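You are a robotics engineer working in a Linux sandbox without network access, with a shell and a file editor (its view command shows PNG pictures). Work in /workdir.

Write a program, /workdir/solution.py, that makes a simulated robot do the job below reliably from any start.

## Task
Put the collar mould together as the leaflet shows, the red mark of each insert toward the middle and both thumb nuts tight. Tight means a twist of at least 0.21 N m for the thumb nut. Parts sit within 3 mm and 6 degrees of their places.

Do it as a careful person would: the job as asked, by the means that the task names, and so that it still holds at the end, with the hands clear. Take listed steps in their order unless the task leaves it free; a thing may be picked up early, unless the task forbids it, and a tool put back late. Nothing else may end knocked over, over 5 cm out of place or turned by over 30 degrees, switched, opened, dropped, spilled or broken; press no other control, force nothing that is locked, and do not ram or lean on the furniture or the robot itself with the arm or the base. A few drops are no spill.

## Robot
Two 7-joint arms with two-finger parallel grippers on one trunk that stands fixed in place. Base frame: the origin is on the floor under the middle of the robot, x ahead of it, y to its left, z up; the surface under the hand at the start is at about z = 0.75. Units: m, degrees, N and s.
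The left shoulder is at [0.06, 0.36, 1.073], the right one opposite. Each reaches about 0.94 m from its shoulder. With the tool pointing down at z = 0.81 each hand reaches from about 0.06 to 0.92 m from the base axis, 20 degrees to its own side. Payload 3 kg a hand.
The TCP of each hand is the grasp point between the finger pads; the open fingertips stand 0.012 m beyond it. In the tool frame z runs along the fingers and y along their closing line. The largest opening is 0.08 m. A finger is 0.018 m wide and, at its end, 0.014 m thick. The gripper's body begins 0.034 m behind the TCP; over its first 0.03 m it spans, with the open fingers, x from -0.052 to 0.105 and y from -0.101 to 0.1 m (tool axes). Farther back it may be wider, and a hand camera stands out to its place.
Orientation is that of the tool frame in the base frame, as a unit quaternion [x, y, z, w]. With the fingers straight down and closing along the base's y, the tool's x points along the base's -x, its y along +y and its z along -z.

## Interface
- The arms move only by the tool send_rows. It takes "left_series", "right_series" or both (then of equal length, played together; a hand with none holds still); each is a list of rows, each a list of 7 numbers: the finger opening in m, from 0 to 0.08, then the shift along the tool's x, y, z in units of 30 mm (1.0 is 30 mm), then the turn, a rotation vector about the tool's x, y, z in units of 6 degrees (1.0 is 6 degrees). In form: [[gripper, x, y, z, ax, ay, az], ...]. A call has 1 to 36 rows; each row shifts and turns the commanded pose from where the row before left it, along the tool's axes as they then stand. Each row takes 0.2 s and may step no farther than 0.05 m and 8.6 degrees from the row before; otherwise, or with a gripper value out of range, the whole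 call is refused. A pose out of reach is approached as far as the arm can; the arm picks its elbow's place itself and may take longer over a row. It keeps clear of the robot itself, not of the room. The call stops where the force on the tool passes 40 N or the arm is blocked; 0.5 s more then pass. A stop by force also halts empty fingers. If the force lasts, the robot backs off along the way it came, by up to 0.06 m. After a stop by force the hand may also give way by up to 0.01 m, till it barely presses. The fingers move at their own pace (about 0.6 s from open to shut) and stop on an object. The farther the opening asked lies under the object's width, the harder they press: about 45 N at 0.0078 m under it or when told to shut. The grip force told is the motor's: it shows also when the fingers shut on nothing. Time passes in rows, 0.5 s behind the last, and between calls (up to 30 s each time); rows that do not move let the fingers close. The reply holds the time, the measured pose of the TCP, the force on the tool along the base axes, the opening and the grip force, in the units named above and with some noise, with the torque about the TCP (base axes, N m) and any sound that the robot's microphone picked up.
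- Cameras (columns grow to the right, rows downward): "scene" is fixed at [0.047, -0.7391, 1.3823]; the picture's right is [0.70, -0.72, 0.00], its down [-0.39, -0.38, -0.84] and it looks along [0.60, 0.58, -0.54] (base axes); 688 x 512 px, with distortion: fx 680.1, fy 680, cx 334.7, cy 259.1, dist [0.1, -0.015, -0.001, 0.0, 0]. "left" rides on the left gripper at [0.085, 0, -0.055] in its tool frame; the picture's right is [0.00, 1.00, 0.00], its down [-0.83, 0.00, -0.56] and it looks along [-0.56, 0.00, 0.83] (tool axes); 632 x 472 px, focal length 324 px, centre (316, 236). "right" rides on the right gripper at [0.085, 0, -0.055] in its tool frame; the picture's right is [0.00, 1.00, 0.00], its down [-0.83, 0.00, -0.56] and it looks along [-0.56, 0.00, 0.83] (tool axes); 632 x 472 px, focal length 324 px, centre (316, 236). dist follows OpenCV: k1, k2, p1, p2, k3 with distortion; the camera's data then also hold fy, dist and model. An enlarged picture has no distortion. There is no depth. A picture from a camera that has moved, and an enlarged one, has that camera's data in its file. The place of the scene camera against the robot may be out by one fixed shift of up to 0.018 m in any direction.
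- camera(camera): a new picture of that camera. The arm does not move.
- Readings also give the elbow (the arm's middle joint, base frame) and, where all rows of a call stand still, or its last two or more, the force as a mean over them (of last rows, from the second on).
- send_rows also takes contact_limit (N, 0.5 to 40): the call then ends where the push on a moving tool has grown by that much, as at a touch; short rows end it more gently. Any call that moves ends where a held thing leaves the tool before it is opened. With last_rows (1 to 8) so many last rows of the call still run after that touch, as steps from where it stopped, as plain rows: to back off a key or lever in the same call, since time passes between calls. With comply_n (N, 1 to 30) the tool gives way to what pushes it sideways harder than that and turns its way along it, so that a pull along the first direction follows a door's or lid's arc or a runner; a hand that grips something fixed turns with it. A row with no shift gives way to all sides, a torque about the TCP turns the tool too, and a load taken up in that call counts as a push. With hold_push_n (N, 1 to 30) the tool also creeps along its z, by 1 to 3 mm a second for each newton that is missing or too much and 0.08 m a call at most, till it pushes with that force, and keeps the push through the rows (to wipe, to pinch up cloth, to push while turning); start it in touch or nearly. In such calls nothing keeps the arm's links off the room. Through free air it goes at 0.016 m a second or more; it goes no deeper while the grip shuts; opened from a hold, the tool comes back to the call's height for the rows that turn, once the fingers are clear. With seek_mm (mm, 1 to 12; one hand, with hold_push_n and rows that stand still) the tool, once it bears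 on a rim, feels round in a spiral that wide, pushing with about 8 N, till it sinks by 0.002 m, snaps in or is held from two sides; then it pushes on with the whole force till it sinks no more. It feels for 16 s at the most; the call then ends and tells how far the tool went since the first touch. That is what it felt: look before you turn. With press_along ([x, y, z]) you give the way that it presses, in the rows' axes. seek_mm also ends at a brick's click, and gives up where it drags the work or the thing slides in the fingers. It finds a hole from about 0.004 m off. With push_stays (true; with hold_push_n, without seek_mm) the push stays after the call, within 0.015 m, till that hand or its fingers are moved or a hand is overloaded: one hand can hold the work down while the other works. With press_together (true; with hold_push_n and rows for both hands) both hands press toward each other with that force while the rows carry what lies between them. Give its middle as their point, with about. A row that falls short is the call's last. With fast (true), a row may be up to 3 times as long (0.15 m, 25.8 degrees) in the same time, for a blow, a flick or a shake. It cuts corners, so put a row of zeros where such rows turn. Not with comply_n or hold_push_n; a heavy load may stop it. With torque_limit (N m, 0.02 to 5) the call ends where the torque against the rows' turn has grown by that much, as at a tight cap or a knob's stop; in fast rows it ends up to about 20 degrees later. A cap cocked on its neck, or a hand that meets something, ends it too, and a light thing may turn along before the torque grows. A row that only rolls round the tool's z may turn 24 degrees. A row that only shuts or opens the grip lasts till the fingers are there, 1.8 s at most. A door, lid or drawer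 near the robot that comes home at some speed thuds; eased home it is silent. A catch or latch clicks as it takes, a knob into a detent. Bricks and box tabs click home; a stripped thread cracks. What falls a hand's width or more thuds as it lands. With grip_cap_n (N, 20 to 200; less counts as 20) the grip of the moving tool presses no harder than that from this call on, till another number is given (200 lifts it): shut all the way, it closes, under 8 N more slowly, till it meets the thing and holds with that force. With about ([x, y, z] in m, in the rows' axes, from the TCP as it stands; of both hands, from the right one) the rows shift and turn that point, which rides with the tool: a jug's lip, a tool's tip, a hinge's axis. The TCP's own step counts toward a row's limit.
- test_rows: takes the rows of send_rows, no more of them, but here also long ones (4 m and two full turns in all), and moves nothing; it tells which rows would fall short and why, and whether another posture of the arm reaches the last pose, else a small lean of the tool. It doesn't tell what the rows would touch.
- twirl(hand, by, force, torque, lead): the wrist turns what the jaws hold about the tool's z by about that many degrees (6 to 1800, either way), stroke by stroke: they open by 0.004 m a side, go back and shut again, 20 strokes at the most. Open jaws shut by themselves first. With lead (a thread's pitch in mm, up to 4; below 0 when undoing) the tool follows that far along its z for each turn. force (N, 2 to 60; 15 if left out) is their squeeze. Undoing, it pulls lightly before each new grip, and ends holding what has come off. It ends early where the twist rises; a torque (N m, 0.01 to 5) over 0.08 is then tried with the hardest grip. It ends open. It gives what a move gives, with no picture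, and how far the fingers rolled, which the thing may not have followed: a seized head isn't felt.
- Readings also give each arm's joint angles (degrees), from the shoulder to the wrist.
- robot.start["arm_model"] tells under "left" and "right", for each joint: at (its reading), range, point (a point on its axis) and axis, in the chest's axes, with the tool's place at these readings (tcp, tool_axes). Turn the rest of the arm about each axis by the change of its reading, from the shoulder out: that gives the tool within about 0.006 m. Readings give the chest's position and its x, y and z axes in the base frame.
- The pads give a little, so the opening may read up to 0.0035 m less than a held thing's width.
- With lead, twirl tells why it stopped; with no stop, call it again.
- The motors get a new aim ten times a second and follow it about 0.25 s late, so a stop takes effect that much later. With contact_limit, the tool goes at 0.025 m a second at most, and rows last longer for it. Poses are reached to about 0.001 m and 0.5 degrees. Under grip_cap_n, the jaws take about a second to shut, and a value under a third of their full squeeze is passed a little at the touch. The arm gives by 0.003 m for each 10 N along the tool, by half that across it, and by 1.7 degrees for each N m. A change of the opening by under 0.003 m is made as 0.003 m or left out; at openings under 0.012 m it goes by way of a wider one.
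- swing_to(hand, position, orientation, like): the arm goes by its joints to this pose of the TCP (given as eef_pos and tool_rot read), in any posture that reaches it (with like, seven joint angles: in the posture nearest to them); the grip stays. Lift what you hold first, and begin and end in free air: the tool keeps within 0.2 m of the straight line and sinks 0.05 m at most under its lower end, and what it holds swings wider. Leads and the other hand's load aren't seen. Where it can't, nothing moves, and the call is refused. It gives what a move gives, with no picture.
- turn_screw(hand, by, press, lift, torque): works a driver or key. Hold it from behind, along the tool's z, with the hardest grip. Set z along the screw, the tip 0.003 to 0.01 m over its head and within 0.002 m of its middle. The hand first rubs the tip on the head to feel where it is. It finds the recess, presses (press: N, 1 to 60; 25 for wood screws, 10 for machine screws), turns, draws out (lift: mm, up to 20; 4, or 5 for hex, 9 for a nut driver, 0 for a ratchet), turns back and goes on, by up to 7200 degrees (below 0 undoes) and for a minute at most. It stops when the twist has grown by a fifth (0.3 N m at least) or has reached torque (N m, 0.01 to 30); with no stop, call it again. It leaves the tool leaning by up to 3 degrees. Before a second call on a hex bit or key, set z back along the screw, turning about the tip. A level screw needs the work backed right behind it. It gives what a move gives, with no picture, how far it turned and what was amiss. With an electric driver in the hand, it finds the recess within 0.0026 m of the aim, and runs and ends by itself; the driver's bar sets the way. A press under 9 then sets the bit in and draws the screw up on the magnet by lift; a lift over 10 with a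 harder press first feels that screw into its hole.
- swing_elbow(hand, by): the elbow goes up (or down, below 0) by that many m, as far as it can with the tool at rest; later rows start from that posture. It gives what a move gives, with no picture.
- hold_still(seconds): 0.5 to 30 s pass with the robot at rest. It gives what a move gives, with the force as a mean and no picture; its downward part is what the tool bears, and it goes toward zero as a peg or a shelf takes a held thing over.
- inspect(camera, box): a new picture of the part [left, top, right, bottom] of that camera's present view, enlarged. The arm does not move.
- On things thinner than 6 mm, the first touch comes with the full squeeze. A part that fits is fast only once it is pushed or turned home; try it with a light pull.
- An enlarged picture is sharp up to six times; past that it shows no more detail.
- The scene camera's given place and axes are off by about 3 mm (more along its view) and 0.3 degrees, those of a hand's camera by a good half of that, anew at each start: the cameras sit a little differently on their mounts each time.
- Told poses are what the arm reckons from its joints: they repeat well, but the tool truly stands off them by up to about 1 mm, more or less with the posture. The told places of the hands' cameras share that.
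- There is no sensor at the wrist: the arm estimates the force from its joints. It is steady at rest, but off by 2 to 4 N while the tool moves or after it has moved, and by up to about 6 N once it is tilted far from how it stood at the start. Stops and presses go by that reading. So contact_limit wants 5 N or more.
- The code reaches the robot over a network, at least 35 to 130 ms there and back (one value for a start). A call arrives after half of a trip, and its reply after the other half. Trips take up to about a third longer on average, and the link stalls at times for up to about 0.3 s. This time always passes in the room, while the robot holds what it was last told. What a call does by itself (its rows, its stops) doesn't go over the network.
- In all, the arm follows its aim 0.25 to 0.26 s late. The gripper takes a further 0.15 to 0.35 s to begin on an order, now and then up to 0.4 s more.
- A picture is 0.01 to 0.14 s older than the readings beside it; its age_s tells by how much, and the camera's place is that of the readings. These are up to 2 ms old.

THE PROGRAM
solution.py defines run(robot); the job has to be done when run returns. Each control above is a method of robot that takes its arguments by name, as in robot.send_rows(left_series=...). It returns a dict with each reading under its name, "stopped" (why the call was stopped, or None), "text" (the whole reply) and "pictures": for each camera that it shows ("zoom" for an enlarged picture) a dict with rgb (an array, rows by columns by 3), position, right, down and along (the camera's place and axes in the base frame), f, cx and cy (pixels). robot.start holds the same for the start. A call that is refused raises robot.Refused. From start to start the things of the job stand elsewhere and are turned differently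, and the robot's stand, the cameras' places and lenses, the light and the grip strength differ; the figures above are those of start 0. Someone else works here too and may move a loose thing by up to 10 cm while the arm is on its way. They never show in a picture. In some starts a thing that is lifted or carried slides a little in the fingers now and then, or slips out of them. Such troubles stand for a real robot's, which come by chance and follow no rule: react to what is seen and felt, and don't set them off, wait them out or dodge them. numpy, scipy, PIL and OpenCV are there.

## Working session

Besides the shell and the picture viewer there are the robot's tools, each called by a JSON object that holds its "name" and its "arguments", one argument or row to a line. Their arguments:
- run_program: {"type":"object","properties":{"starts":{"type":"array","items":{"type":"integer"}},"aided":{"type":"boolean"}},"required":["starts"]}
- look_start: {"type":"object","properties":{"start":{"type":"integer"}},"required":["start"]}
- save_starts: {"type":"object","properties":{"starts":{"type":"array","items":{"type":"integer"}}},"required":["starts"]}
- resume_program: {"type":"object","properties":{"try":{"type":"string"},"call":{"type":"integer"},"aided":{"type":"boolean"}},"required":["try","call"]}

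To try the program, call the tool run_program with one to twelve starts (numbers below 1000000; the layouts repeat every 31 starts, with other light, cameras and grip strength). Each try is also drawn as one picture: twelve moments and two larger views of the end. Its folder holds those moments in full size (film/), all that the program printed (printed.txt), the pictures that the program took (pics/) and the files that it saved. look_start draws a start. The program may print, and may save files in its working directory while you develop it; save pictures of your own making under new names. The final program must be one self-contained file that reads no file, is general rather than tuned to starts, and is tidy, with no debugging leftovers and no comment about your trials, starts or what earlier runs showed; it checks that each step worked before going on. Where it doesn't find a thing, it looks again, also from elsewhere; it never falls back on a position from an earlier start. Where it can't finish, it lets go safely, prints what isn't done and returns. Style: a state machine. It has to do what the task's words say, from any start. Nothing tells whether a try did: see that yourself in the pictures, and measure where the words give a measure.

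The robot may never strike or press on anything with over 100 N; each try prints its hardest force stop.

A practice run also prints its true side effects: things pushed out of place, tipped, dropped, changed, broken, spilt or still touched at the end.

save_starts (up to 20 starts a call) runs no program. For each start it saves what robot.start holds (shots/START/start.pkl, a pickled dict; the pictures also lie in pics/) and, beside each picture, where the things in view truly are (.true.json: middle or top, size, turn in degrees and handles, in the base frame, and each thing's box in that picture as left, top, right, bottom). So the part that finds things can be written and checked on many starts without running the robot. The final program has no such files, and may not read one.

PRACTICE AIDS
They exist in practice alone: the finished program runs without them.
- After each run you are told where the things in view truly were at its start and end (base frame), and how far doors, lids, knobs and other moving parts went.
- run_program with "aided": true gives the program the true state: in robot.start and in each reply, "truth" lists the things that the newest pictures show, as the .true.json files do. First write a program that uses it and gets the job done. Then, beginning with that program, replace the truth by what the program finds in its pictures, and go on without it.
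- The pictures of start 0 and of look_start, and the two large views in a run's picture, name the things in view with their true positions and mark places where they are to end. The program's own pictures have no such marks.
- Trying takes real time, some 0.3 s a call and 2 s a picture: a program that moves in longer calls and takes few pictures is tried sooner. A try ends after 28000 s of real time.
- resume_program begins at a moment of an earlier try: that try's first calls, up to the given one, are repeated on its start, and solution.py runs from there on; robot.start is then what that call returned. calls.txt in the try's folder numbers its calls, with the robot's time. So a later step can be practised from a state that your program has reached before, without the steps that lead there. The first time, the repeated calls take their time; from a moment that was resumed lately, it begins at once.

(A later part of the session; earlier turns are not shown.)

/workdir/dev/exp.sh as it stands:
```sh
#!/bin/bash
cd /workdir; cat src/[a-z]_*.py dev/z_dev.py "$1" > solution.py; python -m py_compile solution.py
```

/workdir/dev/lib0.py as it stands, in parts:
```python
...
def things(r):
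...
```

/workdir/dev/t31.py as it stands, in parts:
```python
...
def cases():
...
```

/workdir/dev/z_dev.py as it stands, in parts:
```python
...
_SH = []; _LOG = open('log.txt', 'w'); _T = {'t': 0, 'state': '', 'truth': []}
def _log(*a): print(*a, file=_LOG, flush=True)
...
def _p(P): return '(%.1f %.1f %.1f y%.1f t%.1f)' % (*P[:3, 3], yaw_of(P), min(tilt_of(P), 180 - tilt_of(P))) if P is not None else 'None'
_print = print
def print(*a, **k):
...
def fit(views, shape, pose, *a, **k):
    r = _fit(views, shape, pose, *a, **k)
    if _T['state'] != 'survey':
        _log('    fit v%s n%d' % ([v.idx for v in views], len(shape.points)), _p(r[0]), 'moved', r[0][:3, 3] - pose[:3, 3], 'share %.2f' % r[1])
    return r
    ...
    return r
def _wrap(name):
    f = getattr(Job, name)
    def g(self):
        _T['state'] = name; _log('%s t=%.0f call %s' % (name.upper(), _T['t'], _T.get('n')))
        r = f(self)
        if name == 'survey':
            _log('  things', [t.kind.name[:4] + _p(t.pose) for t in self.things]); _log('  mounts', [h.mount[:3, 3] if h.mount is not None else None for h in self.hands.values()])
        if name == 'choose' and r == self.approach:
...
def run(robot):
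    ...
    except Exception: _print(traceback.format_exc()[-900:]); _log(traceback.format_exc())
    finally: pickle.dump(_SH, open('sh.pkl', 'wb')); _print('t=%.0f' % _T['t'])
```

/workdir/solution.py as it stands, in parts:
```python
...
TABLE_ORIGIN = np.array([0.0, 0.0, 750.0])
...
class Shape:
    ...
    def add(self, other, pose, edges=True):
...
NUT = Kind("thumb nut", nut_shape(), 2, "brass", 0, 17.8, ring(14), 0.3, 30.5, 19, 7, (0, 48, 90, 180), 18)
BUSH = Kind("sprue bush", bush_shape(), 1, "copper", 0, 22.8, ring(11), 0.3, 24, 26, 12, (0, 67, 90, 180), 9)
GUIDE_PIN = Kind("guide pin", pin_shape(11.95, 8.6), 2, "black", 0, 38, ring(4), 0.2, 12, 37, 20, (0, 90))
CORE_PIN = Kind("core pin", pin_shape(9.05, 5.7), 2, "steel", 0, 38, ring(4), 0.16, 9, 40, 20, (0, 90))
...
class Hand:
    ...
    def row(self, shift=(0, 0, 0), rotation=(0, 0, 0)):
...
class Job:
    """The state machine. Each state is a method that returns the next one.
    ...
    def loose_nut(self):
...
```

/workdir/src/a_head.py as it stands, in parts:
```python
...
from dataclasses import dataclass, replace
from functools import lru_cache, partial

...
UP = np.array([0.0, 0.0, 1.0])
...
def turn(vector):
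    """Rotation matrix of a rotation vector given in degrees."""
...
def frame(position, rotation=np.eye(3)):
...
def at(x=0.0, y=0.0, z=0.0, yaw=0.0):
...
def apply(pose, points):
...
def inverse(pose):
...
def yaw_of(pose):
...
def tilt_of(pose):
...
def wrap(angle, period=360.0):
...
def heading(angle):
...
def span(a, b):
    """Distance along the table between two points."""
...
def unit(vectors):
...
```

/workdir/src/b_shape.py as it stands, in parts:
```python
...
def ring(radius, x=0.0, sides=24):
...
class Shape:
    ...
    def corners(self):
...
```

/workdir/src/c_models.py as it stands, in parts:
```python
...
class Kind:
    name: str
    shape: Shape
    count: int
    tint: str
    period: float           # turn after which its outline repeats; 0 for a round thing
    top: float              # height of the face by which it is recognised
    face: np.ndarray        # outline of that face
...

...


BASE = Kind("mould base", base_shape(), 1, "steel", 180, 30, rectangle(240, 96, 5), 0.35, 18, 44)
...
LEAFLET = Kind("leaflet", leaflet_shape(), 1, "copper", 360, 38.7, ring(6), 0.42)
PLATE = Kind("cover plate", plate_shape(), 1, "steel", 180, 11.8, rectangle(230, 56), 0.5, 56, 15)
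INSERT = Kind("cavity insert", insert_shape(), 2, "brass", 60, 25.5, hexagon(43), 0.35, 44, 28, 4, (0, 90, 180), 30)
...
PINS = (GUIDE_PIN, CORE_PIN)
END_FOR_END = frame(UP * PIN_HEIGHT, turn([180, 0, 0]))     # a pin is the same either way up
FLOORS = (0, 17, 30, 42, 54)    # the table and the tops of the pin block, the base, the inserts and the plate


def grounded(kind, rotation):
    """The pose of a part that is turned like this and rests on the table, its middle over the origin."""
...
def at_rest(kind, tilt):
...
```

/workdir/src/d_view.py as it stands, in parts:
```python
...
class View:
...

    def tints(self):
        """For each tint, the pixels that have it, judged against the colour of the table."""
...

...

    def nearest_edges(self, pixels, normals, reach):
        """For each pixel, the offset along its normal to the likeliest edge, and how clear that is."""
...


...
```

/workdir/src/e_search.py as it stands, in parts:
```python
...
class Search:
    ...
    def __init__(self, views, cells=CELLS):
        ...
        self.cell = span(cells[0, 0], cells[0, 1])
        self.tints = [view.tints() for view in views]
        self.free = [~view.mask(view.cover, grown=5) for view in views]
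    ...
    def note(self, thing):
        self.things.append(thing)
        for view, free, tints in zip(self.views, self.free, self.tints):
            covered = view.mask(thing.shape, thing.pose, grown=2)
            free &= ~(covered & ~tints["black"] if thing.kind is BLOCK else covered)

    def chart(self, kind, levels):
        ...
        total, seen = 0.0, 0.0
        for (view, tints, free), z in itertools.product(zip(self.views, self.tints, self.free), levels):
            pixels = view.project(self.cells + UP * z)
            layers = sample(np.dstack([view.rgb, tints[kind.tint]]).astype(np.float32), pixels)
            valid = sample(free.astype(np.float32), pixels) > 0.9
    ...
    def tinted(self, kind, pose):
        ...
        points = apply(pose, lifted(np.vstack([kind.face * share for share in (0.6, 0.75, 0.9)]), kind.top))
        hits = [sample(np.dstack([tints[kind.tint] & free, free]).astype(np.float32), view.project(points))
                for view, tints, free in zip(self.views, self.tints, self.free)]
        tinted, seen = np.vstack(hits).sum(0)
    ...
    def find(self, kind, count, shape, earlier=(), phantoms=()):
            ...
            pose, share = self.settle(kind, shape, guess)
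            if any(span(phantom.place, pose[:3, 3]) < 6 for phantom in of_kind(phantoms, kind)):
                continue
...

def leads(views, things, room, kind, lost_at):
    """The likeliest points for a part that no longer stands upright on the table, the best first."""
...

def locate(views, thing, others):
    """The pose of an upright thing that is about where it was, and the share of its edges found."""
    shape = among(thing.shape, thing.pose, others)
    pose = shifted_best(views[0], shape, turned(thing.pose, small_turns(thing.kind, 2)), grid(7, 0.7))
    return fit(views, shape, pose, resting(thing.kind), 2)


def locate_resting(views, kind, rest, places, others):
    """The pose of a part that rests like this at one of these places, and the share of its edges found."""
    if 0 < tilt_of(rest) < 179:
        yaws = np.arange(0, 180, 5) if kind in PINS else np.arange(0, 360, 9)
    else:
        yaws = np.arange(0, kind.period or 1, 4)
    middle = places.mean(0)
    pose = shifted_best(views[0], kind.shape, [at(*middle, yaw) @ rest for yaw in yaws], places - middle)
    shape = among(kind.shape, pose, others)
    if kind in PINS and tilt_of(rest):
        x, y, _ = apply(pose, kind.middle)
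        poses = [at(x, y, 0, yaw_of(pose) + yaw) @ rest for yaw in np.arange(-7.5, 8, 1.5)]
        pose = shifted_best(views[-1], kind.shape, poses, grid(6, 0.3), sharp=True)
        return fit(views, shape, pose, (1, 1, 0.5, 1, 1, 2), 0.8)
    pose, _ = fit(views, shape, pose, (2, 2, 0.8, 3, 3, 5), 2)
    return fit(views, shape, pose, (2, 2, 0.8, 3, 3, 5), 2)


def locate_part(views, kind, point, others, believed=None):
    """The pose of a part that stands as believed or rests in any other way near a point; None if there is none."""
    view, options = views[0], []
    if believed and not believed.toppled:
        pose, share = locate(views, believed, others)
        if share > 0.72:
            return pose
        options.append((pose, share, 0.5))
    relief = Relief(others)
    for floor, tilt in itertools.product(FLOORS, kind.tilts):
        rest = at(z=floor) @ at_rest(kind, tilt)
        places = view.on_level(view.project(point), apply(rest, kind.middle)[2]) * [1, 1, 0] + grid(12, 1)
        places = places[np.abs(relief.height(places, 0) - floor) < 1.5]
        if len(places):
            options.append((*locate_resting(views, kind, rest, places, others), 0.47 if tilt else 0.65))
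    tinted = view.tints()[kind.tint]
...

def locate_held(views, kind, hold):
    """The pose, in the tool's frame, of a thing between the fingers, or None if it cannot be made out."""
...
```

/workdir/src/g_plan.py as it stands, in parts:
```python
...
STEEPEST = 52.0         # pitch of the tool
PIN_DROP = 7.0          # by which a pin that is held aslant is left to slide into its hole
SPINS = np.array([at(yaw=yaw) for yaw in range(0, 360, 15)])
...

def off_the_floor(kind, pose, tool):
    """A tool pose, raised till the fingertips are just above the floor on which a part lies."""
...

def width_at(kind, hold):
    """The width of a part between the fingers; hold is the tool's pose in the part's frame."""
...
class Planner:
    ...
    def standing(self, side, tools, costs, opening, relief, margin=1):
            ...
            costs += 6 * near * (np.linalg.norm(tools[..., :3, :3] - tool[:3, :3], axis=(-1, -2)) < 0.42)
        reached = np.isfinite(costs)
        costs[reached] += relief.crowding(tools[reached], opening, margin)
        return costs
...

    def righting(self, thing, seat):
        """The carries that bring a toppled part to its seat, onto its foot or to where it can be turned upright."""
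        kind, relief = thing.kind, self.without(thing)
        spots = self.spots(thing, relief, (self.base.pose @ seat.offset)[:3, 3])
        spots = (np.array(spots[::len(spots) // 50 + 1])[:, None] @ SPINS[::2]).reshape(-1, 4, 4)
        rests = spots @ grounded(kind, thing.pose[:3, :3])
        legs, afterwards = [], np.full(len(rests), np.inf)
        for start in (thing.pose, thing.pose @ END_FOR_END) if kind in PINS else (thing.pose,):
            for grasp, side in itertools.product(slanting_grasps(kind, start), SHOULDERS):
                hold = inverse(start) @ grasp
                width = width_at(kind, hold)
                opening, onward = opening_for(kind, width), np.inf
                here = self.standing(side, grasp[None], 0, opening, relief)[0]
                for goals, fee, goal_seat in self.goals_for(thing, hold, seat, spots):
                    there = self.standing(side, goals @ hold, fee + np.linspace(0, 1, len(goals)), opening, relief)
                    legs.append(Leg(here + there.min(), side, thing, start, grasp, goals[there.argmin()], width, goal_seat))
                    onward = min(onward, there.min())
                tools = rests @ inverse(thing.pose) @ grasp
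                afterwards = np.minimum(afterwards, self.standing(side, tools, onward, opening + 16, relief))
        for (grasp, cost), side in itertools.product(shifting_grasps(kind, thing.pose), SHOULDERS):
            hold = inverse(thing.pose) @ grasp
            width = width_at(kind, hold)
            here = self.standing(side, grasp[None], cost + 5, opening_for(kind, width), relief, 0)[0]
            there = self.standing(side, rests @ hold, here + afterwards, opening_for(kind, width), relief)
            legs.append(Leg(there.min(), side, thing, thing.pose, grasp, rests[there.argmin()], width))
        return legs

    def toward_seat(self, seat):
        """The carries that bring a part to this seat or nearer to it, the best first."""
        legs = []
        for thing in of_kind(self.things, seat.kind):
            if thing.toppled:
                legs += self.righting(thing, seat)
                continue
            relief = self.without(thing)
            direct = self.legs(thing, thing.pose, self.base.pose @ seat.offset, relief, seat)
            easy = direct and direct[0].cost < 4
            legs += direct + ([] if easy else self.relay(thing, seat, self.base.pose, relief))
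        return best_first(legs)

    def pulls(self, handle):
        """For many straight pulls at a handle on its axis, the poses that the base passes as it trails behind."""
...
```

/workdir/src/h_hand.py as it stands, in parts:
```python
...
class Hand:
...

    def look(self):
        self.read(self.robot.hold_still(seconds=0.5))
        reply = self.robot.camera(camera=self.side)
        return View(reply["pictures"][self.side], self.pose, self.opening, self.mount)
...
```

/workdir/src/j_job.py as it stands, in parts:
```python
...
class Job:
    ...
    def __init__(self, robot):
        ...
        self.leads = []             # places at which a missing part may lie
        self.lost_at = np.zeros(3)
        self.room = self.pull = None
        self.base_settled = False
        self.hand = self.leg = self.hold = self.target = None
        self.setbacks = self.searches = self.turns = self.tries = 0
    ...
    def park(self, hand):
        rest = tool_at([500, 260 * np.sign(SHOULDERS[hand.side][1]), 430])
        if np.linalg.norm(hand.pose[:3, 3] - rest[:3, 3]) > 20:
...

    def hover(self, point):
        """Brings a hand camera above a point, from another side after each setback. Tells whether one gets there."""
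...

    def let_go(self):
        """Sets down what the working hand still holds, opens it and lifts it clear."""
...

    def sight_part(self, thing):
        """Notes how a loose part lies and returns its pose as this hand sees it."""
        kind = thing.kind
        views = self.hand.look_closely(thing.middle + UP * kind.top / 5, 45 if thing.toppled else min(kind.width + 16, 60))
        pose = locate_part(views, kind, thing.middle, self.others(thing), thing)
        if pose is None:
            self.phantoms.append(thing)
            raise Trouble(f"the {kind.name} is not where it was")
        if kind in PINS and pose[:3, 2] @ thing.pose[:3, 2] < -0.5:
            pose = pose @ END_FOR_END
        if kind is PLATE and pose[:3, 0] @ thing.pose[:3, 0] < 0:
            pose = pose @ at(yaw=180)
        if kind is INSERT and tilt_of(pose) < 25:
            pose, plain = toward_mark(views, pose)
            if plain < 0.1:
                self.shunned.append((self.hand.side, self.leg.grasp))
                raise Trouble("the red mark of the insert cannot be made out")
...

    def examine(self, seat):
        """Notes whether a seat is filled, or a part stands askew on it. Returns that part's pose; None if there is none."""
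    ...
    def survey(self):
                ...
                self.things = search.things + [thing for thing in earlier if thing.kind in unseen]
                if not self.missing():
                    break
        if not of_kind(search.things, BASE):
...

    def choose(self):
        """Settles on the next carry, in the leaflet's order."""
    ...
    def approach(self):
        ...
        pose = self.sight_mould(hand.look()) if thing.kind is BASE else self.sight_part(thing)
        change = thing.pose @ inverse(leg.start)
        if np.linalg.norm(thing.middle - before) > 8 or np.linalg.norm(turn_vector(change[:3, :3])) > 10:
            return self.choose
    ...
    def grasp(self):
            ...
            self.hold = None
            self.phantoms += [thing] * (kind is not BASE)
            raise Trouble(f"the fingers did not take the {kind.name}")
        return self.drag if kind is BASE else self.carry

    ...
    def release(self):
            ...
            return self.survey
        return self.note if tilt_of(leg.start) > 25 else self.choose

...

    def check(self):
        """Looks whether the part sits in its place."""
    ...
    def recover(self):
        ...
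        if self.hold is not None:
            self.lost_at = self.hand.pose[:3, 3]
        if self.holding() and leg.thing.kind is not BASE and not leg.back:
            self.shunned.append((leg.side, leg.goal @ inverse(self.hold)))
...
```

```bash
cd /workdir; rm -rf src_bak2; cp -r src src_bak2; python - <<'E'
import re
def sub(path, old, new, count=1):
    s=open(path).read()
    assert old in s, (path, old[:60])
    open(path,'w').write(s.replace(old,new,count))
def cut(path, start, end, new):
    s=open(path).read(); a=s.index(start); b=s.index(end,a)
    open(path,'w').write(s[:a]+new+s[b:])

# ---- models
sub('src/c_models.py','''    shape: Shape

    @property
    def place(self):''','''    shape: Shape
    sure: bool = False      # it was seen closely from two sides

    @property
    def place(self):''')

# ---- view
sub('src/d_view.py','''    def nearest_edges(self''','''    def edge_layers(self, count):
        """For that many directions of the normal, how clearly an edge passes close to each pixel."""
        energy = (self.slope_u ** 2 + self.slope_v ** 2).sum(2)
        for nu, nv in ring(1.0, sides=2 * count)[:count].astype(np.float32):
            across = ((self.slope_u * nu + self.slope_v * nv) ** 2).sum(2)
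            yield cv2.dilate(np.maximum(4 * across - 3 * energy, 0) / (energy + (3.5 * self.grain) ** 2), None)

    def nearest_edges(self''')

# ---- search
cut('src/e_search.py','def locate(views, thing, others):','def locate_held(','''def locate(views, thing, others):
    """The pose of a thing that is about where it was, and the share of its edges found."""
    kind, shape = thing.kind, among(thing.shape, thing.pose, others)
    if not thing.toppled:
        pose = shifted_best(views[0], shape, turned(thing.pose, small_turns(kind, 2)), grid(7, 0.7))
        return fit(views, shape, pose, resting(kind) if tilt_of(thing.pose) < 1 else (2, 2, 1, 1, 1, 3), 2)
    poses = [at(*thing.middle, yaw) @ at(*-thing.middle) @ thing.pose for yaw in np.arange(-6, 7, 1.5)]
    pose = shifted_best(views[-1], shape, poses, grid(6, 0.3), sharp=kind in PINS)
    return fit(views, shape, pose, (1, 1, 0.5, 1, 1, 2), 0.8 if kind in PINS else 1.5)


def attitudes(kind, leaning):
    """Groups of rotations in which a part can rest on a flat floor or, if leaning, against something."""
    if kind is PLATE:
        slopes = itertools.product((0, 8, -8, 16, -16), (0, 15, -15, 30, -30, 45, -45)) if leaning else [(0, 0)]
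        return [[turn(UP * yaw) @ turn([0, pitch, 0]) @ turn([roll, 0, 0]) for yaw in np.arange(0, 180, 2.5)]
                for pitch, roll in slopes]
    groups = []
    for tilt in range(0, kind.tilts[-1] + 1, 15) if leaning else kind.tilts:
        count = max(1, round(np.sin(np.radians(tilt)) * (48 if kind in PINS else 30)))
        groups.append([turn(UP * 360 * step / count) @ turn([0, tilt, 0]) @ turn(UP * spin)
                       for step in range(count) for spin in range(0, kind.period or 1, 10)])
    return groups


def rough_poses(view, kind, point, floors, radius):
    """The poses near a point at which a part's edges and tint meet a picture best, by attitude and by floor."""
    reach, pad, options = int(radius / view.pixel_size(point) / 2), 200, []
    layers = np.array([*view.edge_layers(12), view.tints()[kind.tint]], np.float32)[:, ::2, ::2]
    windows = np.lib.stride_tricks.sliding_window_view(np.pad(layers, ((0, 0), (pad, pad), (pad, pad))),
                                                       (2 * reach + 1,) * 2, (1, 2))
    middle = view.project(point)
    for group in attitudes(kind, floors[-1] > 0):
        best = {}
        for rotation in group:
            pose = frame(point - rotation @ kind.middle, rotation)
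            _, pixels, normals = view.edges(kind.shape, pose, covered=False)
            every = len(pixels) // 70 + 1
            layer = np.round(np.arctan2(normals[::every, 1], normals[::every, 0]) * 12 / np.pi).astype(int) % 12
            offsets = np.vstack([pixels[::every] - middle, 0.8 * (pixels[::2 * every] - middle)])
            layer = np.append(layer, np.full(len(offsets) - len(layer), 12))
            for floor in floors if len(layer) > 20 else ():
                level = floor + apply(grounded(kind, rotation), kind.middle)[2]
                scale = (view.eye[2] - point[2]) / (view.eye[2] - level)
                u, v = np.clip(np.round((middle + scale * offsets) / 2).astype(int) + pad - reach,
                               0, np.array(windows.shape[2:0:-1]) - 1).T
                merits = windows[layer, v, u].mean(0)
                if merits.max() > best.get(floor, [0])[0]:
                    shift = 2 * (np.array(np.unravel_index(merits.argmax(), merits.shape))[::-1] - reach)
                    place = view.on_level(middle + shift, level)
                    best[floor] = merits.max(), frame(place - rotation @ kind.middle, rotation)
        options += best.values()
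    return [pose for _, pose in sorted(options, key=lambda option: -option[0])[:20]]


def locate_part(views, kind, point, others):
    """The pose of a part that lies anyhow near a point, from pictures taken at two places; None if there is none."""
    first, last, relief = views[0], views[-1], Relief(others)
    radius = 60 if kind is PLATE else 25
    heights = np.minimum(relief.height(point + grid(radius + 10, CELL), 0), FLOORS[-1])
    floors = np.arange(max(0, heights.min() - 14), heights.max() + 6 + 16 * (kind is PLATE and heights.any()), 9)
    best, best_merit = None, 0.0
    for pose in rough_poses(first, kind, point, floors, radius):
        shape, sight = among(kind.shape, pose, others), unit(apply(pose, kind.middle) - first.eye)
        pose = shifted_best(last, shape, [pose], np.arange(-9, 10)[:, None] * sight)
        for reach in (3, 2):
            pose, share = fit(views, shape, pose, (2, 2, 2, 6, 6, 6), reach)
        middle, foot = apply(pose, kind.middle), apply(pose, kind.shape.corners())[:, 2].min()
        borne = foot - 3 < relief.height(apply(pose, kind.shape.points), 1).max()
        if share < 0.45 or not borne or foot < -3 or middle[2] < relief.height(middle, 0) - 8:
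            continue
        overlap = np.mean([tint_overlap(view, kind, pose, others) for view in (first, last)])
        merit = share + overlap / 2 + 0.04 * (settled(kind, pose) is not pose)
        if overlap > 0.5 and merit > best_merit:
            best, best_merit = pose, merit
    return best


def tint_overlap(view, kind, pose, others):
    """How well a part at this pose covers the pixels around it that have its tint and belong to nothing else."""
    tinted, own = view.tints()[kind.tint], view.mask(kind.shape, pose)
    known = np.any([view.mask(other.shape, other.pose, 1) for other in others], 0)
    stray = tinted & ~known & view.mask(kind.shape, pose, 14) & (kind.tint != "steel")
    return (own & tinted).sum() / max(1, (own | stray).sum())


''')
sub('src/d_view.py','''    def tints(self):''','''    @cached_property
    def tints(self):''')
sub('src/a_head.py','from functools import lru_cache, partial','from functools import cached_property, lru_cache, partial')
s=open('src/e_search.py').read().replace('view.tints()','view.tints')
s=s.replace('''        self.tints = [view.tints for view in views]
''','')
s=s.replace('for view, free, tints in zip(self.views, self.free, self.tints):','for view, free in zip(self.views, self.free):').replace('~tints["black"]','~view.tints["black"]')
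s=s.replace('for (view, tints, free), z in itertools.product(zip(self.views, self.tints, self.free), levels):','for (view, free), z in itertools.product(zip(self.views, self.free), levels):').replace('np.dstack([view.rgb, tints[kind.tint]])','np.dstack([view.rgb, view.tints[kind.tint]])')
s=s.replace('np.dstack([tints[kind.tint] & free, free])','np.dstack([view.tints[kind.tint] & free, free])').replace('for view, tints, free in zip(self.views, self.tints, self.free)]','for view, free in zip(self.views, self.free)]')
s=s.replace('span(phantom.place, pose[:3, 3]) < 6','span(phantom.place, pose[:3, 3]) < 25')
open('src/e_search.py','w').write(s)
cut('src/e_search.py','def leads(views','def locate(views','''def leads(views, things, room, kind):
    """Likely points for a part that no longer stands upright on the table, each with its likeness."""
    cells = cells_between(room[0] - 90, room[1] + 90, 1.25)
    heights = Relief(things).height(cells, 1)
    table, tops = Search(views, cells), Search(views, cells)
    for thing in things:
        table.note(thing)
    found = table.leads(kind, 0, True)
    for floor in FLOORS[1:]:
        where = np.abs(heights - floor) < 1.5
        found += tops.leads(kind, floor, where) if where.any() else []
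    return found


''')

# ---- plan
cut('src/g_plan.py','def off_the_floor(','def width_at(','''def clear_grasps(kind, pose, options, relief, margin):
    """Grasps raised till the fingertips are clear, as far as the pads then still meet the part's axis."""
    axis = apply(pose, np.linspace(kind.sunk + 1, kind.top - 1, 12)[:, None] * UP)
    for tool, cost in options:
        width = width_at(kind, inverse(pose) @ tool)
        tips = hand_outline(round(opening_for(kind, width)))[0]
        tool = at(z=max(0, relief.lift(tool[None], tips, margin)[0] + 1)) @ tool
        x, _, z = apply(inverse(tool), axis).T
        if ((np.abs(x) < 8.5) & (np.abs(z - 2) < 7.5)).any():
            yield tool, width, cost


def slanting_grasps(kind, pose):
    """Tool poses that take a toppled part across its axis so that it can be turned upright, and what each costs."""
    capsized, axis = tilt_of(pose) > 155, pose[:3, 2]
    yaws = bearing(pose) + np.arange(0, 360, 60 if capsized else 180)
    for yaw, pitch in itertools.product(yaws, (-50, 27) if capsized else (-50, -44, -37, -29, -20, 10, 20, 29, 40)):
        tool = tool_at(pose[:3, 3], yaw, pitch)
        along = kind.top if capsized else kind.sunk + 1 + overhang(tool, axis)
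        yield at(*along * axis) @ tool, 0


def shifting_grasps(kind, pose):
    """Tool poses that take a toppled part from above, also where it lies against something, and what each costs."""
    lying, capsized = abs(tilt_of(pose) - 90) < 12, tilt_of(pose) > 155
    yaws = range(0, 360, 30 if capsized else 90 if lying else 180)
    stations = (0, 7, 14) if kind in PINS else (0, kind.top / 4)
    for yaw, pitch, station, aside in itertools.product(yaws, (0, 12, -12, 29, -29), stations, (0, 7, -7)):
        by_ends = lying and yaw % 180 > 0
        point = apply(pose, kind.middle + UP * station) + aside * heading(bearing(pose) + yaw)
        if not (by_ends and station):
            yield tool_at(point, bearing(pose) + yaw, pitch), by_ends + abs(pitch) / 16 + abs(aside) / 7 + station / 14


''')
cut('src/g_plan.py','    def righting(','    def pulls(','''    def righting(self, thing, seat):
        """The carries that bring a toppled part to its seat, onto its foot or to where it can be turned upright."""
        kind, relief, legs = thing.kind, self.without(thing), []
        spots = self.spots(thing, relief, (self.base.pose @ seat.offset)[:3, 3])
        spots = (np.array(spots[::len(spots) // 50 + 1])[:, None] @ SPINS[::2]).reshape(-1, 4, 4)
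        flips = (np.eye(4), END_FOR_END) if kind in PINS else (np.eye(4),)

        def uprightings(pose, around):
            for start, side in itertools.product(pose @ flips, SHOULDERS):
                for grasp, width, _ in clear_grasps(kind, start, slanting_grasps(kind, start), around, 1):
                    hold = inverse(start) @ grasp
                    for goals, fee, goal_seat in self.goals_for(thing, hold, seat, spots):
                        fees = fee + np.linspace(0, 1, len(goals))
                        costs = self.standing(side, goals @ hold, fees, opening_for(kind, width), relief)
                        yield Leg(costs.min(), side, thing, start, grasp, goals[costs.argmin()], width, goal_seat)

        for leg in uprightings(thing.pose, relief):
            leg.cost += self.standing(leg.side, leg.grasp[None], 0, opening_for(kind, leg.width), relief)[0]
            legs.append(leg)
        rest = at_rest(kind, min(kind.tilts[1:], key=lambda tilt: abs(tilt - tilt_of(thing.pose))))
        afterwards = np.full(len(spots), 15.0 if span(thing.middle, self.base.place) < 140 else np.inf)
        for leg in best_first(uprightings(rest, Relief([]))):
            costs = self.standing(leg.side, spots @ leg.grasp, leg.cost, opening_for(kind, leg.width) + 16, relief)
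            afterwards = np.minimum(afterwards, costs)
        for flip, side in itertools.product(flips, SHOULDERS):
            start = thing.pose @ flip
            goals = spots @ grounded(kind, turn(-UP * bearing(thing.pose)) @ start[:3, :3])
            for grasp, width, cost in clear_grasps(kind, start, shifting_grasps(kind, start), relief, 0):
                opening = opening_for(kind, width)
                here = self.standing(side, grasp[None], cost + 5, opening, relief, 0)[0]
                costs = self.standing(side, goals @ inverse(start) @ grasp, here + afterwards, opening, relief)
                legs.append(Leg(costs.min(), side, thing, start, grasp, goals[costs.argmin()], width))
        return legs

    def toward_seat(self, seat):
        """The carries that bring a part to this seat or nearer to it, the best first. One on the mould goes first."""
        legs, parts, mould = [], of_kind(self.things, seat.kind), Relief([self.base])
        for thing in [part for part in parts if mould.height(part.middle, 3)] or parts:
            if thing.toppled and thing.kind is not PLATE:
                legs += self.righting(thing, seat)
                continue
            relief = self.without(thing)
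            direct = self.legs(thing, thing.pose, self.base.pose @ seat.offset, relief, seat)
            easy = direct and direct[0].cost < 4
            legs += direct + ([] if easy else self.relay(thing, seat, self.base.pose, relief))
        return best_first(legs)

''')
sub('src/g_plan.py','''        reached = np.isfinite(costs)
''','''        leftmost = (tools[..., 1, :3] @ hand_outline(0)[1].T).max(-1) + tools[..., 1, 3]
        costs[leftmost > max(WALL, self.room[1, 1] + 115)] = np.inf
        reached = np.isfinite(costs)
''')
sub('src/g_plan.py','''PIN_DROP =''','''WALL = 480.0            # y up to which there is room beside the table's left end, at the least
PIN_DROP =''')

# ---- hand
sub('src/h_hand.py','''    def look(self):
        self.read(self.robot.hold_still(seconds=0.5))
''','''    def pause(self, seconds):
        self.read(self.robot.hold_still(seconds=seconds))

    def look(self):
        self.pause(0.5)
''')

# ---- job
j='src/j_job.py'
sub(j,'tool_at([500, 260 * np.sign(SHOULDERS[hand.side][1]), 430])','tool_at([600, 290 * np.sign(SHOULDERS[hand.side][1]), 380])')
sub(j,'''        self.base_settled = False
''','''        self.base_settled = self.outdated = False
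''')
cut(j,'    def hover(self','    def let_go(','''    def hover(self, point, again=False):
        """Brings a hand camera above a point or, if again, to another side of it. Tells whether one gets there."""
        stands = list(itertools.product(range(0, 360, 30), (0, 15, -15, 30)))
        tools = np.array([tool_at(point + UP * 85 - (10 + 1.5 * pitch) * heading(yaw), yaw, pitch) for yaw, pitch in stands])
        yaws, pitches = np.transpose(stands)
        turns = np.abs(wrap(yaws - yaw_of(self.hand.pose))) - 75 if again else wrap(yaws - 50 * self.searches) / 3
        relief = Relief(self.things)
        costs = {side: self.planner().standing(side, tools, np.abs(turns) / 25 + np.abs(pitches) / 16, 60, relief)
                 + (3 if again else 0.5) * (hand is not self.hand) for side, hand in self.hands.items()}
        side = min(costs, key=lambda side: costs[side].min())
        if np.isinf(costs[side].min()):
            return False
        self.take_turn(side)
        self.hand.grip = 60.0
        self.hand.travel(tools[costs[side].argmin()], relief)
        return True

    def reconsider(self, thing):
        """Forgets how a part lies, and returns the state that looks for it at that place."""
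        self.things.remove(thing)
        self.leads, self.lost_at, self.outdated = [(thing.kind, thing.middle, None)], thing.middle, True
        return self.hunt

''')
cut(j,'    def sight_part(self','    def examine(','''    def sight_part(self, thing):
        """Notes how a loose part lies and returns its pose as this hand sees it; None if it lies otherwise."""
        kind = thing.kind
        views = self.hand.look_closely(thing.middle + UP * kind.top / 5, 45 if thing.toppled else min(kind.width + 16, 60))
        pose, share = locate(views, thing, self.others(thing))
        if share < (0.42 if thing.sure else 0.66):
            return None
        if kind is INSERT and not thing.toppled:
            pose, plain = toward_mark(views, pose)
            if plain < 0.1:
                self.shunned.append((self.hand.side, self.leg.grasp))
                raise Trouble("the red mark of the insert cannot be made out")
        thing.pose = settled(kind, pose)
        return pose

''')
cut(j,'''                if not self.missing():
                    break''','    def choose(','''                if not self.missing() or (earlier and number > 1 and not self.searches):
                    break
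        if not of_kind(search.things, BASE):
            print("the mould base is not to be found")
            return self.finish
        if self.room is None:
            points = np.vstack([apply(thing.pose, rim_of(thing.kind)) for thing in self.things if thing.kind is not LEAFLET])
            self.room = np.array([points.min(0), points.max(0)])[:, :2]
        self.pull, self.base_settled, self.outdated, self.overviews = None, False, False, search.views
        self.leads = [lead for kind in self.missing() if kind.hold for lead in self.leads_for(kind)]
        return self.hunt

    def leads_for(self, kind):
        """Where to look for a missing part, the likeliest first: where its tint shows, in its seats, on the mould."""
        found = [(value, point, None) for value, point in leads(self.overviews, self.things, self.room, kind)]
        found += [(0.35, apply(self.base.pose @ seat.offset, kind.middle), seat) for seat in of_kind(self.open_seats(), kind)]
        found += [(0.15, apply(self.base.pose, (x, y, 40)), None) for x in range(-100, 101, 40) for y in (-22, 22)]
        found.sort(key=lambda lead: -lead[0] - 0.25 * np.exp(-span(lead[1], self.lost_at) / 100))
        return [(kind, point, seat) for _, point, seat in found[:18 if self.searches else 8]]

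    def hunt(self):
        """Looks closely, from two sides, at the next of the likely places for a missing part."""
        self.leads = [lead for lead in self.leads if lead[0] in self.missing()]
        if not self.leads:
            return self.survey if self.outdated else self.choose
        kind, point, seat = self.leads.pop(0)
        if not self.hover(point):
            return self.hunt
        if seat:
            self.examine(seat)
            return self.hunt
        views = self.hand.look_closely(point, 55)
        if self.hover(point, again=True):
            views += self.hand.look_closely(point, 55)[::-1]
        pose = locate_part(views, kind, point, self.things)
        if pose is not None:
            thing = Thing(kind, settled(kind, pose), kind.shape, sure=True)
            if sum(span(thing.middle, phantom.middle) < 8 for phantom in of_kind(self.phantoms, kind)) < 2:
                self.things.append(thing)
                self.outdated = False
        return self.hunt

''')
sub(j,'''        change = thing.pose @ inverse(leg.start)
''','''        if pose is None:
            print(f"the {thing.kind.name} is not where it was")
            self.phantoms.append(thing)
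            return self.reconsider(thing)
        change = thing.pose @ inverse(leg.start)
''')
sub(j,'''            self.phantoms += [thing] * (kind is not BASE)
''','''            self.phantoms += [thing] * (kind is not BASE)
            self.shunned.append((hand.side, tool))
''')
cut(j,'''        return self.note if tilt_of''','    def check(','''        return self.reconsider(leg.thing) if tilt_of(leg.start) > 25 else self.choose

''')
sub(j,'''            self.lost_at = self.hand.pose[:3, 3]
''','''            self.hand.pause(1)
            self.lost_at = self.hand.pose[:3, 3]
''')
sub(j,'''        self.lost_at = np.zeros(3)
''','''        self.overviews = []         # the pictures of the last survey
        self.lost_at = np.zeros(3)
''')
E
cat > dev/t34.py <<'E'
from t31 import *
for run,H,T,cs in cases()[int(sys.argv[1])::2]:
    for V,kind,c,t,others in cs:
        t0=time.time(); p=locate_part(V,kind,c+[9,-12,0],others)
        if p is None: print(run[:3],kind.name[:6],t['tilt'],int(c[2]),'NONE'); continue
        q=settled(kind,p)
        print(run[:3],kind.name[:6],'true',t['tilt'],int(c[2]),'err %.1f tilt %.0f'%(np.linalg.norm(apply(p,kind.middle)-c),tilt_of(p)),'settled %.0f dz %.1f'%(tilt_of(q),apply(q,kind.middle)[2]-c[2]),'%.0fs'%(time.time()-t0),flush=True)
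E
cd dev; export OMP_NUM_THREADS=1; (python t34.py 0 > o1.txt 2>&1 &) ; python t34.py 1 > o2.txt 2>&1; sleep 20; cat o1.txt o2.txt
```

```text
026 cavity true 0 43 err 2.5 tilt 0 settled 0 dz -0.5 3s
026 guide  90 6 NONE
026 cavity true 180 13 err 1.2 tilt 176 settled 180 dz -0.3 2s
026 core p true 90 5 err 2.0 tilt 88 settled 90 dz -0.5 2s
026 guide  true 90 6 err 2.0 tilt 91 settled 90 dz -0.0 0s
026 sprue  true 0 11 err 1.9 tilt 0 settled 0 dz 0.0 0s
026 thumb  true 48 13 err 2.5 tilt 46 settled 48 dz -0.8 0s
026 thumb  90 16 NONE
026 cavity true 11 43 err 0.3 tilt 12 settled 12 dz 0.1 3s
026 core p true 90 5 err 3.3 tilt 81 settled 81 dz 2.9 1s
026 guide  90 6 NONE
026 cavity true 0 13 err 0.8 tilt 1 settled 0 dz -0.4 0s
026 core p true 0 50 err 0.6 tilt 0 settled 0 dz 0.5 1s
026 guide  90 6 NONE
026 sprue  true 0 11 err 0.2 tilt 0 settled 0 dz 0.0 0s
026 thumb  true 0 9 err 0.9 tilt 2 settled 0 dz -0.2 0s
026 thumb  true 180 9 err 2.4 tilt 178 settled 178 dz 2.1 0s
027 core p true 90 5 err 2.0 tilt 95 settled 90 dz -0.5 2s
027 guide  true 90 6 err 0.8 tilt 90 settled 90 dz -0.0 0s
027 core p true 90 22 err 2.3 tilt 93 settled 90 dz -0.5 1s
027 sprue  true 90 12 err 1.3 tilt 89 settled 90 dz -0.0 0s
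027 thumb  true 180 9 err 1.4 tilt 177 settled 180 dz -0.6 2s
027 thumb  true 0 9 err 0.4 tilt 1 settled 0 dz -0.2 0s
027 core p true 90 4 err 43.7 tilt 30 settled 30 dz 29.1 2s
027 sprue  true 180 11 err 0.9 tilt 179 settled 180 dz -0.0 0s
027 thumb  180 9 NONE
027 thumb  true 48 13 err 1.2 tilt 46 settled 48 dz -0.8 0s
026 cavity 180 13 NONE
026 core p true 54 30 err 7.4 tilt 47 settled 47 dz -0.0 1s
026 guide  90 6 NONE
026 cavity true 90 38 err 1.3 tilt 91 settled 90 dz 0.8 3s
026 core p true 90 5 err 37.4 tilt 15 settled 15 dz 26.7 2s
026 guide  true 90 6 err 2.6 tilt 92 settled 90 dz -0.0 0s
026 sprue  true 0 11 err 1.1 tilt 0 settled 0 dz 0.0 0s
026 thumb  true 0 9 err 1.1 tilt 1 settled 0 dz -0.2 2s
026 thumb  true 48 13 err 1.6 tilt 48 settled 48 dz -0.8 0s
027 core p true 90 21 err 1.0 tilt 91 settled 90 dz 0.5 1s
027 core p true 90 22 err 11.7 tilt 43 settled 43 dz 5.1 1s
027 sprue  180 11 NONE
027 thumb  true 0 9 err 1.7 tilt 3 settled 0 dz -0.2 1s
027 core p true 0 24 err 5.7 tilt 13 settled 13 dz -1.9 2s
027 core p true 90 21 err 1.6 tilt 93 settled 90 dz 0.5 2s
027 sprue  true 0 11 err 0.5 tilt 0 settled 0 dz 0.0 0s
027 thumb  true 180 9 err 2.5 tilt 178 settled 180 dz -0.6 2s
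027 thumb  true 0 9 err 1.2 tilt 2 settled 0 dz -0.2 2s
```

```bash
cd /workdir/dev; cat > t42.py <<'E'
from t31 import *
def explain(views,kind,point,others,c):
    first,last,relief=views[0],views[-1],Relief(others); radius=60 if kind is PLATE else 25
    heights = np.minimum(relief.height(point + grid(radius + 10, CELL), 0), FLOORS[-1])
    floors = np.arange(max(0, heights.min() - 14), heights.max() + 6 + 16 * (kind is PLATE and heights.any()), 9)
    print(kind.name,c,floors); out=[]
    for pose in rough_poses(first, kind, point, floors, radius)[:int(os.environ.get('N',6))]:
        p0=pose; shape, sight = among(kind.shape, pose, others), unit(apply(pose, kind.middle) - first.eye)
        pose = shifted_best(last, shape, [pose], np.arange(-9, 10)[:, None] * sight)
        for reach in (3, 2): pose, share = fit(views, shape, pose, (2, 2, 2, 6, 6, 6), reach)
        middle, foot = apply(pose, kind.middle), apply(pose, kind.shape.corners())[:, 2].min()
        print('  rough',apply(p0,kind.middle)-c,'t%.0f'%tilt_of(p0),'fit',middle-c,'t%.0f share %.2f foot %.1f'%(tilt_of(pose),share,foot),'ov',[round(tint_overlap(v,kind,pose,others),2) for v in (first,last)])
        out.append(pose)
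    return out
if __name__=='__main__':
  for run,H,T,cs in cases()[:3]:
    for V,kind,c,t,others in cs:
        if locate_part(V,kind,c+[9,-12,0],others) is None: explain(V,kind,c+[9,-12,0],others,c)
E
python t42.py
```

```text
guide pin [ 768. -438.    6.] [0.]
  rough [-0.13 -0.98 -0.03] t90 fit [ 3.55 -1.86 -4.42] t94 share 0.82 foot -5.6 ov [np.float64(0.93), np.float64(0.9)]
  rough [-12.48  -7.2   14.5 ] t0 fit [-8.63 -8.56 10.19] t1 share 0.30 foot -4.4 ov [np.float64(0.34), np.float64(0.46)]
thumb nut [ 538. -357.   16.] [0.]
  rough [ 2.89 -1.12 -0.75] t90 fit [-1.68 -0.77  3.53] t89 share 0.66 foot 4.3 ov [np.float64(0.89), np.float64(0.9)]
  rough [ 2.41  2.07 -3.83] t48 fit [  7.11   3.2  -12.03] t52 share 0.44 foot -8.3 ov [np.float64(0.5), np.float64(0.57)]
  rough [ 2.37  0.96 -7.65] t180 fit [-0.15 -0.06 -3.87] t178 share 0.37 foot 3.3 ov [np.float64(0.48), np.float64(0.53)]
  rough [ 3.43  2.06 -7.25] t0 fit [-1.5   2.9   0.15] t2 share 0.32 foot 7.1 ov [np.float64(0.56), np.float64(0.6)]
cavity insert [655. 342.  13.] [0.]
  rough [ -0.15 -33.06  10.65] t90 fit [  1.79 -34.05   7.19] t91 share 0.32 foot -3.4 ov [np.float64(0.45), np.float64(0.52)]
  rough [ 20.39 -36.22  -0.45] t0 fit [ 22.04 -37.54  -2.7 ] t2 share 0.19 foot -3.2 ov [np.float64(0.46), np.float64(0.55)]
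  rough [  2.53 -34.14  -0.35] t180 fit [  0.33 -33.94   4.34] t176 share 0.26 foot 3.1 ov [np.float64(0.4), np.float64(0.47)]
guide pin [ 502. -132.    6.] [0.]
  rough [-0.08 -0.31 -0.03] t90 fit [ 2.29 -0.17 -3.02] t92 share 0.85 foot -3.7 ov [np.float64(0.76), np.float64(0.83)]
  rough [-11.15  -0.47  14.5 ] t0 fit [-8.02  0.41 11.7 ] t6 share 0.50 foot -3.1 ov [np.float64(0.63), np.float64(0.75)]
guide pin [ 769. -329.    6.] [0.]
  rough [-1.28  0.82 -0.03] t90 fit [ 2.88  0.37 -4.8 ] t94 share 0.81 foot -6.1 ov [np.float64(0.94), np.float64(0.9)]
  rough [-16.54   1.68  14.5 ] t0 fit [-13.23   1.17   9.5 ] t1 share 0.18 foot -5.1 ov [np.float64(0.36), np.float64(0.48)]
guide pin [ 797. -293.    6.] [0.]
  rough [-1.31 -1.25 -0.03] t90 fit [ 1.02 -0.46 -1.49] t95 share 0.77 foot -3.0 ov [np.float64(0.94), np.float64(0.88)]
  rough [-16.26 -11.27  14.5 ] t0 fit [-11.07 -11.5    6.48] t2 share 0.29 foot -8.1 ov [np.float64(0.3), np.float64(0.4)]
```

```bash
cd /workdir; python - <<'E'
def cut(path, start, end, new):
    s=open(path).read(); a=s.index(start); b=s.index(end,a)
    open(path,'w').write(s[:a]+new+s[b:])
cut('src/e_search.py','def locate_part(','def tint_overlap(','''def fitted_poses(views, kind, point, others):
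    """Poses in which a part may lie near a point, each with the share of its edges found."""
    radius, reach = (60, 16) if kind is PLATE else (25, 3)
    heights = np.minimum(Relief(others).height(point + grid(radius + 10, CELL), 0), FLOORS[-1])
    floors = [floor for floor in PERCHES if heights.min() - 15 < floor <= heights.max() + reach * heights.any()]
    slack = 4 * (floors[-1] > 0)
    for pose in rough_poses(views[0], kind, point, floors, radius):
        shape, sight = among(kind.shape, pose, others), unit(apply(pose, kind.middle) - views[0].eye)
        pose = shifted_best(views[-1], shape, [pose], np.arange(-slack, slack + 1)[:, None] * sight)
        leeway = (2, 2, 0.6 + slack / 3, 2 + slack, 2 + slack, 6)
        yield fit(views, shape, fit(views, shape, pose, leeway, 3)[0], leeway, 2)


def locate_part(views, kind, point, others):
    """The pose of a part that lies anyhow near a point, from pictures taken at two places; None if there is none."""
    relief, best, best_merit = Relief(others), None, 0.0
    for pose, share in fitted_poses(views, kind, point, others):
        middle, foot = apply(pose, kind.middle), apply(pose, kind.shape.corners())[:, 2].min()
        borne = -4 < foot < relief.height(apply(pose, kind.shape.points), 1).max() + 4
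        if share < 0.45 or not borne or middle[2] < relief.height(middle, 0) - 8:
            continue
        overlap = np.mean([tint_overlap(view, kind, pose, others) for view in (views[0], views[-1])])
        merit = share + overlap / 2 + 0.04 * (settled(kind, pose) is not pose)
        if overlap > 0.5 and merit > best_merit:
            best, best_merit = pose, merit
    return best


''')
s=open('src/c_models.py').read()
s=s.replace('''the inserts and the plate
''','''the inserts and the plate
PERCHES = (0, 8, 17, 24, 30, 36, 42, 48, 54, 62, 70)     # heights of the lowest point of a part that leans on them
''')
open('src/c_models.py','w').write(s)
E
cd dev; cat > t42.py <<'E'
from t31 import *
def explain(views,kind,point,others,c,n=6):
    print(kind.name,c); out=sorted(fitted_poses(views,kind,point,others),key=lambda r:-r[1])[:n]
    for pose,share in out:
        middle, foot = apply(pose, kind.middle), apply(pose, kind.shape.corners())[:, 2].min()
        print('  fit',middle-c,'t%.0f b%.0f share %.2f foot %.1f'%(tilt_of(pose),bearing(pose),share,foot),'ov',['%.2f'%tint_overlap(v,kind,pose,others) for v in (views[0],views[-1])])
    return out
E
(python t34.py 0 > o1.txt 2>&1 &) ; python t34.py 1 > o2.txt 2>&1; sleep 15; cat o1.txt o2.txt | awk '/NONE/ || ($7+0>2.6) || ($8+0>2.6 && $2=="core")'; cat o1.txt o2.txt | wc -l
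```

```text
026 core p true 90 5 err 4.0 tilt 86 settled 86 dz 3.7 2s
027 core p true 90 4 err 44.5 tilt 29 settled 29 dz 29.9 2s
026 cavity 180 13 NONE
026 core p true 54 30 err 7.1 tilt 47 settled 47 dz -3.7 1s
026 core p true 90 5 err 35.7 tilt 15 settled 15 dz 25.3 2s
027 core p true 90 21 err 41.1 tilt 78 settled 78 dz 7.9 1s
027 core p true 90 22 err 9.6 tilt 43 settled 43 dz -0.7 1s
027 core p true 0 24 err 5.8 tilt 13 settled 13 dz -1.9 2s
45
```

```bash
cd /workdir; python - <<'E'
s=open('dev/z_dev.py').read()
s=s.replace("if _T['state'] != 'survey':\n        _log('    fit","if _T['state'] != 'survey' and not _T.get('quiet'):\n        _log('    fit")
s=s.replace("def _wrap(name):",'''_CASES = []
def _near(kind, point):
    ts = [t for t in _T['truth'] if t['name'] == kind.name]
    if not ts: return ''
    t = min(ts, key=lambda t: np.linalg.norm(np.array(t['centre']) * 1000 - TABLE_ORIGIN - point))
    return 'truth off %s tilt %s' % (np.array(t['centre']) * 1000 - TABLE_ORIGIN - point, t['tilt'])
_lp = locate_part
def locate_part(views, kind, point, others):
    _T['quiet'] = True
    try: r = _lp(views, kind, point, others)
    finally: _T['quiet'] = False
    _CASES.append(([v.idx for v in views], kind.name, point, [(o.kind.name, o.pose) for o in others], [(s.kind.name, s.offset) for s in _T['job'].seats if s.filled], r))
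    m = point if r is None else apply(r, kind.middle)
    _log('    PART case %d' % (len(_CASES) - 1), kind.name, 'None at' if r is None else 'tilt %.0f bearing %.0f at' % (tilt_of(r), bearing(r)), m, 'in base', apply(inverse(_T['job'].base.pose), m), _near(kind, m))
    return r
def _wrap(name):''')
s=s.replace("_T['state'] = name; _log(","_T['state'] = name; _T['job'] = self; _T['nth'] = 0; _log(")
s=s.replace("_log('  mounts', [h.mount[:3, 3] if h.mount is not None else None for h in self.hands.values()])","_log('  leads', [(l[0].name[:4], l[1], bool(l[2])) for l in self.leads]) if self.leads else 0")
s=s.replace("_log('  things', [t.kind.name[:4] + _p(t.pose) for t in self.things])","_log('  things', ' '.join('%s(%.0f %.0f y%.0f)' % (t.kind.name[:4], *t.place[:2], yaw_of(t.pose)) for t in self.things))")
s=s.replace("pickle.dump(_SH, open('sh.pkl', 'wb'));","pickle.dump(_SH, open('sh.pkl', 'wb')); pickle.dump(_CASES, open('cases.pkl', 'wb'));")
open('dev/z_dev.py','w').write(s)
E
cat > dev/x8.py <<'E'

# ---- emulated slips
_RNG = np.random.default_rng(); _ARM = {}; _SEEN = set(); _P = {INSERT: .8, CORE_PIN: .8, GUIDE_PIN: .7, PLATE: .8, BUSH: .9, NUT: .7}
_grasp = Job.grasp
def _g(self):
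    r = _grasp(self); _ARM.clear(); leg = self.leg
    if leg.seat and id(leg.seat) not in _SEEN:
        _SEEN.add(id(leg.seat))
        if _RNG.random() < _P[leg.thing.kind]: _ARM['phase'] = _RNG.choice(['end', 'aim', 'low', 'mid'], p=[.4, .35, .15, .1])
    return r
_g.__name__ = 'grasp'; Job.grasp = _g
_send = Hand.send
def _s(self, rows, **options):
    phase, state = _ARM.get('phase'), _T['state']; _T['nth'] = _T.get('nth', 0) + 1; k = None
    if phase and _T['job'].hold is not None:
        total = self.pose[:3, :3] @ np.sum([r[1:4] for r in rows], 0) * 30
        if state == 'carry' and phase in ('end', 'mid') and len(rows) > 4 and np.hypot(*total[:2]) > 50:
            k = max(0, len(rows) - int(_RNG.integers(1, 4))) if phase == 'end' else int(_RNG.integers(0, len(rows)))
        elif state == 'lower' and phase != 'low': k, rows = 0, [self.row()]
        elif state == 'lower' and _T['nth'] == 2: k, rows = 0, [self.row()]
    if k is None: return _send(self, rows, **options)
    _ARM.clear(); wide = min(self.opening + 7, 80) / 1000
    rows = [list(r) for r in (rows + [self.row()] * 4)[:k + 4]]
    for r in rows[k:]: r[0] = wide
    _send(self, rows); _send(self, [self.row()])
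    kind = _T['job'].leg.thing.kind
    _log('DROP', kind.name, phase, 'tool in base', apply(inverse(_T['job'].base.pose), self.pose[:3, 3])); _print('DROP', kind.name, phase)
    raise Trouble('slip')
Hand.send = _s
def _nut(self):
    self.loose_nut().tight = True; return self.choose
_nut.__name__ = 'take_nut'; Job.take_nut = _nut
_choose = Job.choose
def _c(self):
    r = _choose(self)
    return self.finish if self.searches > 1 or _T['t'] > 2000 else r
_c.__name__ = 'choose'; Job.choose = _c
_hunt = Job.hunt
def _h(self):
    if _T.get('last') is not self.overviews:
        _T['last'] = self.overviews
        for kind in self.missing():
            seen = {tuple(t['centre']): t for s in _SH[-len(self.overviews):] for t in s[5] if t['name'] == kind.name}
            for c, t in seen.items(): _log('  TRUE', kind.name, np.array(c) * 1000 - TABLE_ORIGIN, 'in base', apply(inverse(self.base.pose), np.array(c) * 1000 - TABLE_ORIGIN), 'tilt', t['tilt'])
    return _hunt(self)
_h.__name__ = 'hunt'; Job.hunt = _h
E
dev/exp.sh dev/x8.py; python -m pyflakes solution.py | head; cd dev; cat t36.py
```

```text
from t13 import *
def nm(l):
    t=l.goal@inverse(l.start)@l.grasp
    pit=lambda T: np.degrees(np.arcsin(-T[2,0]))
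    return '%s c%.1f p%.0f>%.0f w%.0f %s'%(l.side[0].upper(),l.cost,pit(l.grasp),pit(t),l.width,'SEAT' if l.seat else 't%.0f'%tilt_of(l.goal))
rng=np.random.default_rng(int(sys.argv[1])); ok=n=0
for it in range(int(sys.argv[2])):
    s=int(rng.choice([0,2,3,4,5,7,12,14,15,18,20,23,25,26,27,28])); th=world(s); room=room_of(th); seats=leaflet_steps(); base=of_kind(th,BASE)[0]
    k=int(rng.choice([1,2,3,3,4,5,5,7,8,9])); 
    for seat in seats[:k]:
        th.remove(of_kind(th,seat.kind)[0]); base.shape=Shape().add(base.shape,np.eye(4)).add(seat.kind.shape,seat.offset)
    seat=seats[k]; kind=seat.kind
    mine=of_kind(th,kind); thing=mine[0]
    for o in mine[1:]: th.remove(o)
    rel=Relief([t for t in th if t is not thing]); tilt=rng.choice(kind.tilts[1:])
    while 1:
        p=thing.place*[1,1,0]+np.r_[rng.normal(0,35,2),0]; f=float(rel.height(p,0)); pose=at(*p[:2],f,rng.uniform(0,360))@at_rest(kind,tilt)
        if round(f) in (0,17) and rel.lift(pose[None],kind.shape.corners(),0)[0]<.5: break
    thing.pose=pose; out=[]; t0=time.time(); P=Planner(th,room); n+=1
    for j in range(5):
        L=P.toward_seat(seat)
        if not L: out.append('FAIL'); break
        l=L[0]; out.append(nm(l))
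        if l.seat: ok+=1; break
        t=tilt_of(l.goal); r=min(kind.tilts,key=lambda r:abs(r-t))
        thing.pose=at(*apply(l.goal,kind.middle)[:2],0,bearing(l.goal))@at_rest(kind,r)
    print('L%d'%s,kind.name[:6],tilt,'f%d'%f,'%.0fs'%(time.time()-t0),' | '.join(out),flush=True)
print(ok,n)
python3.13: No module named pyflakes
```

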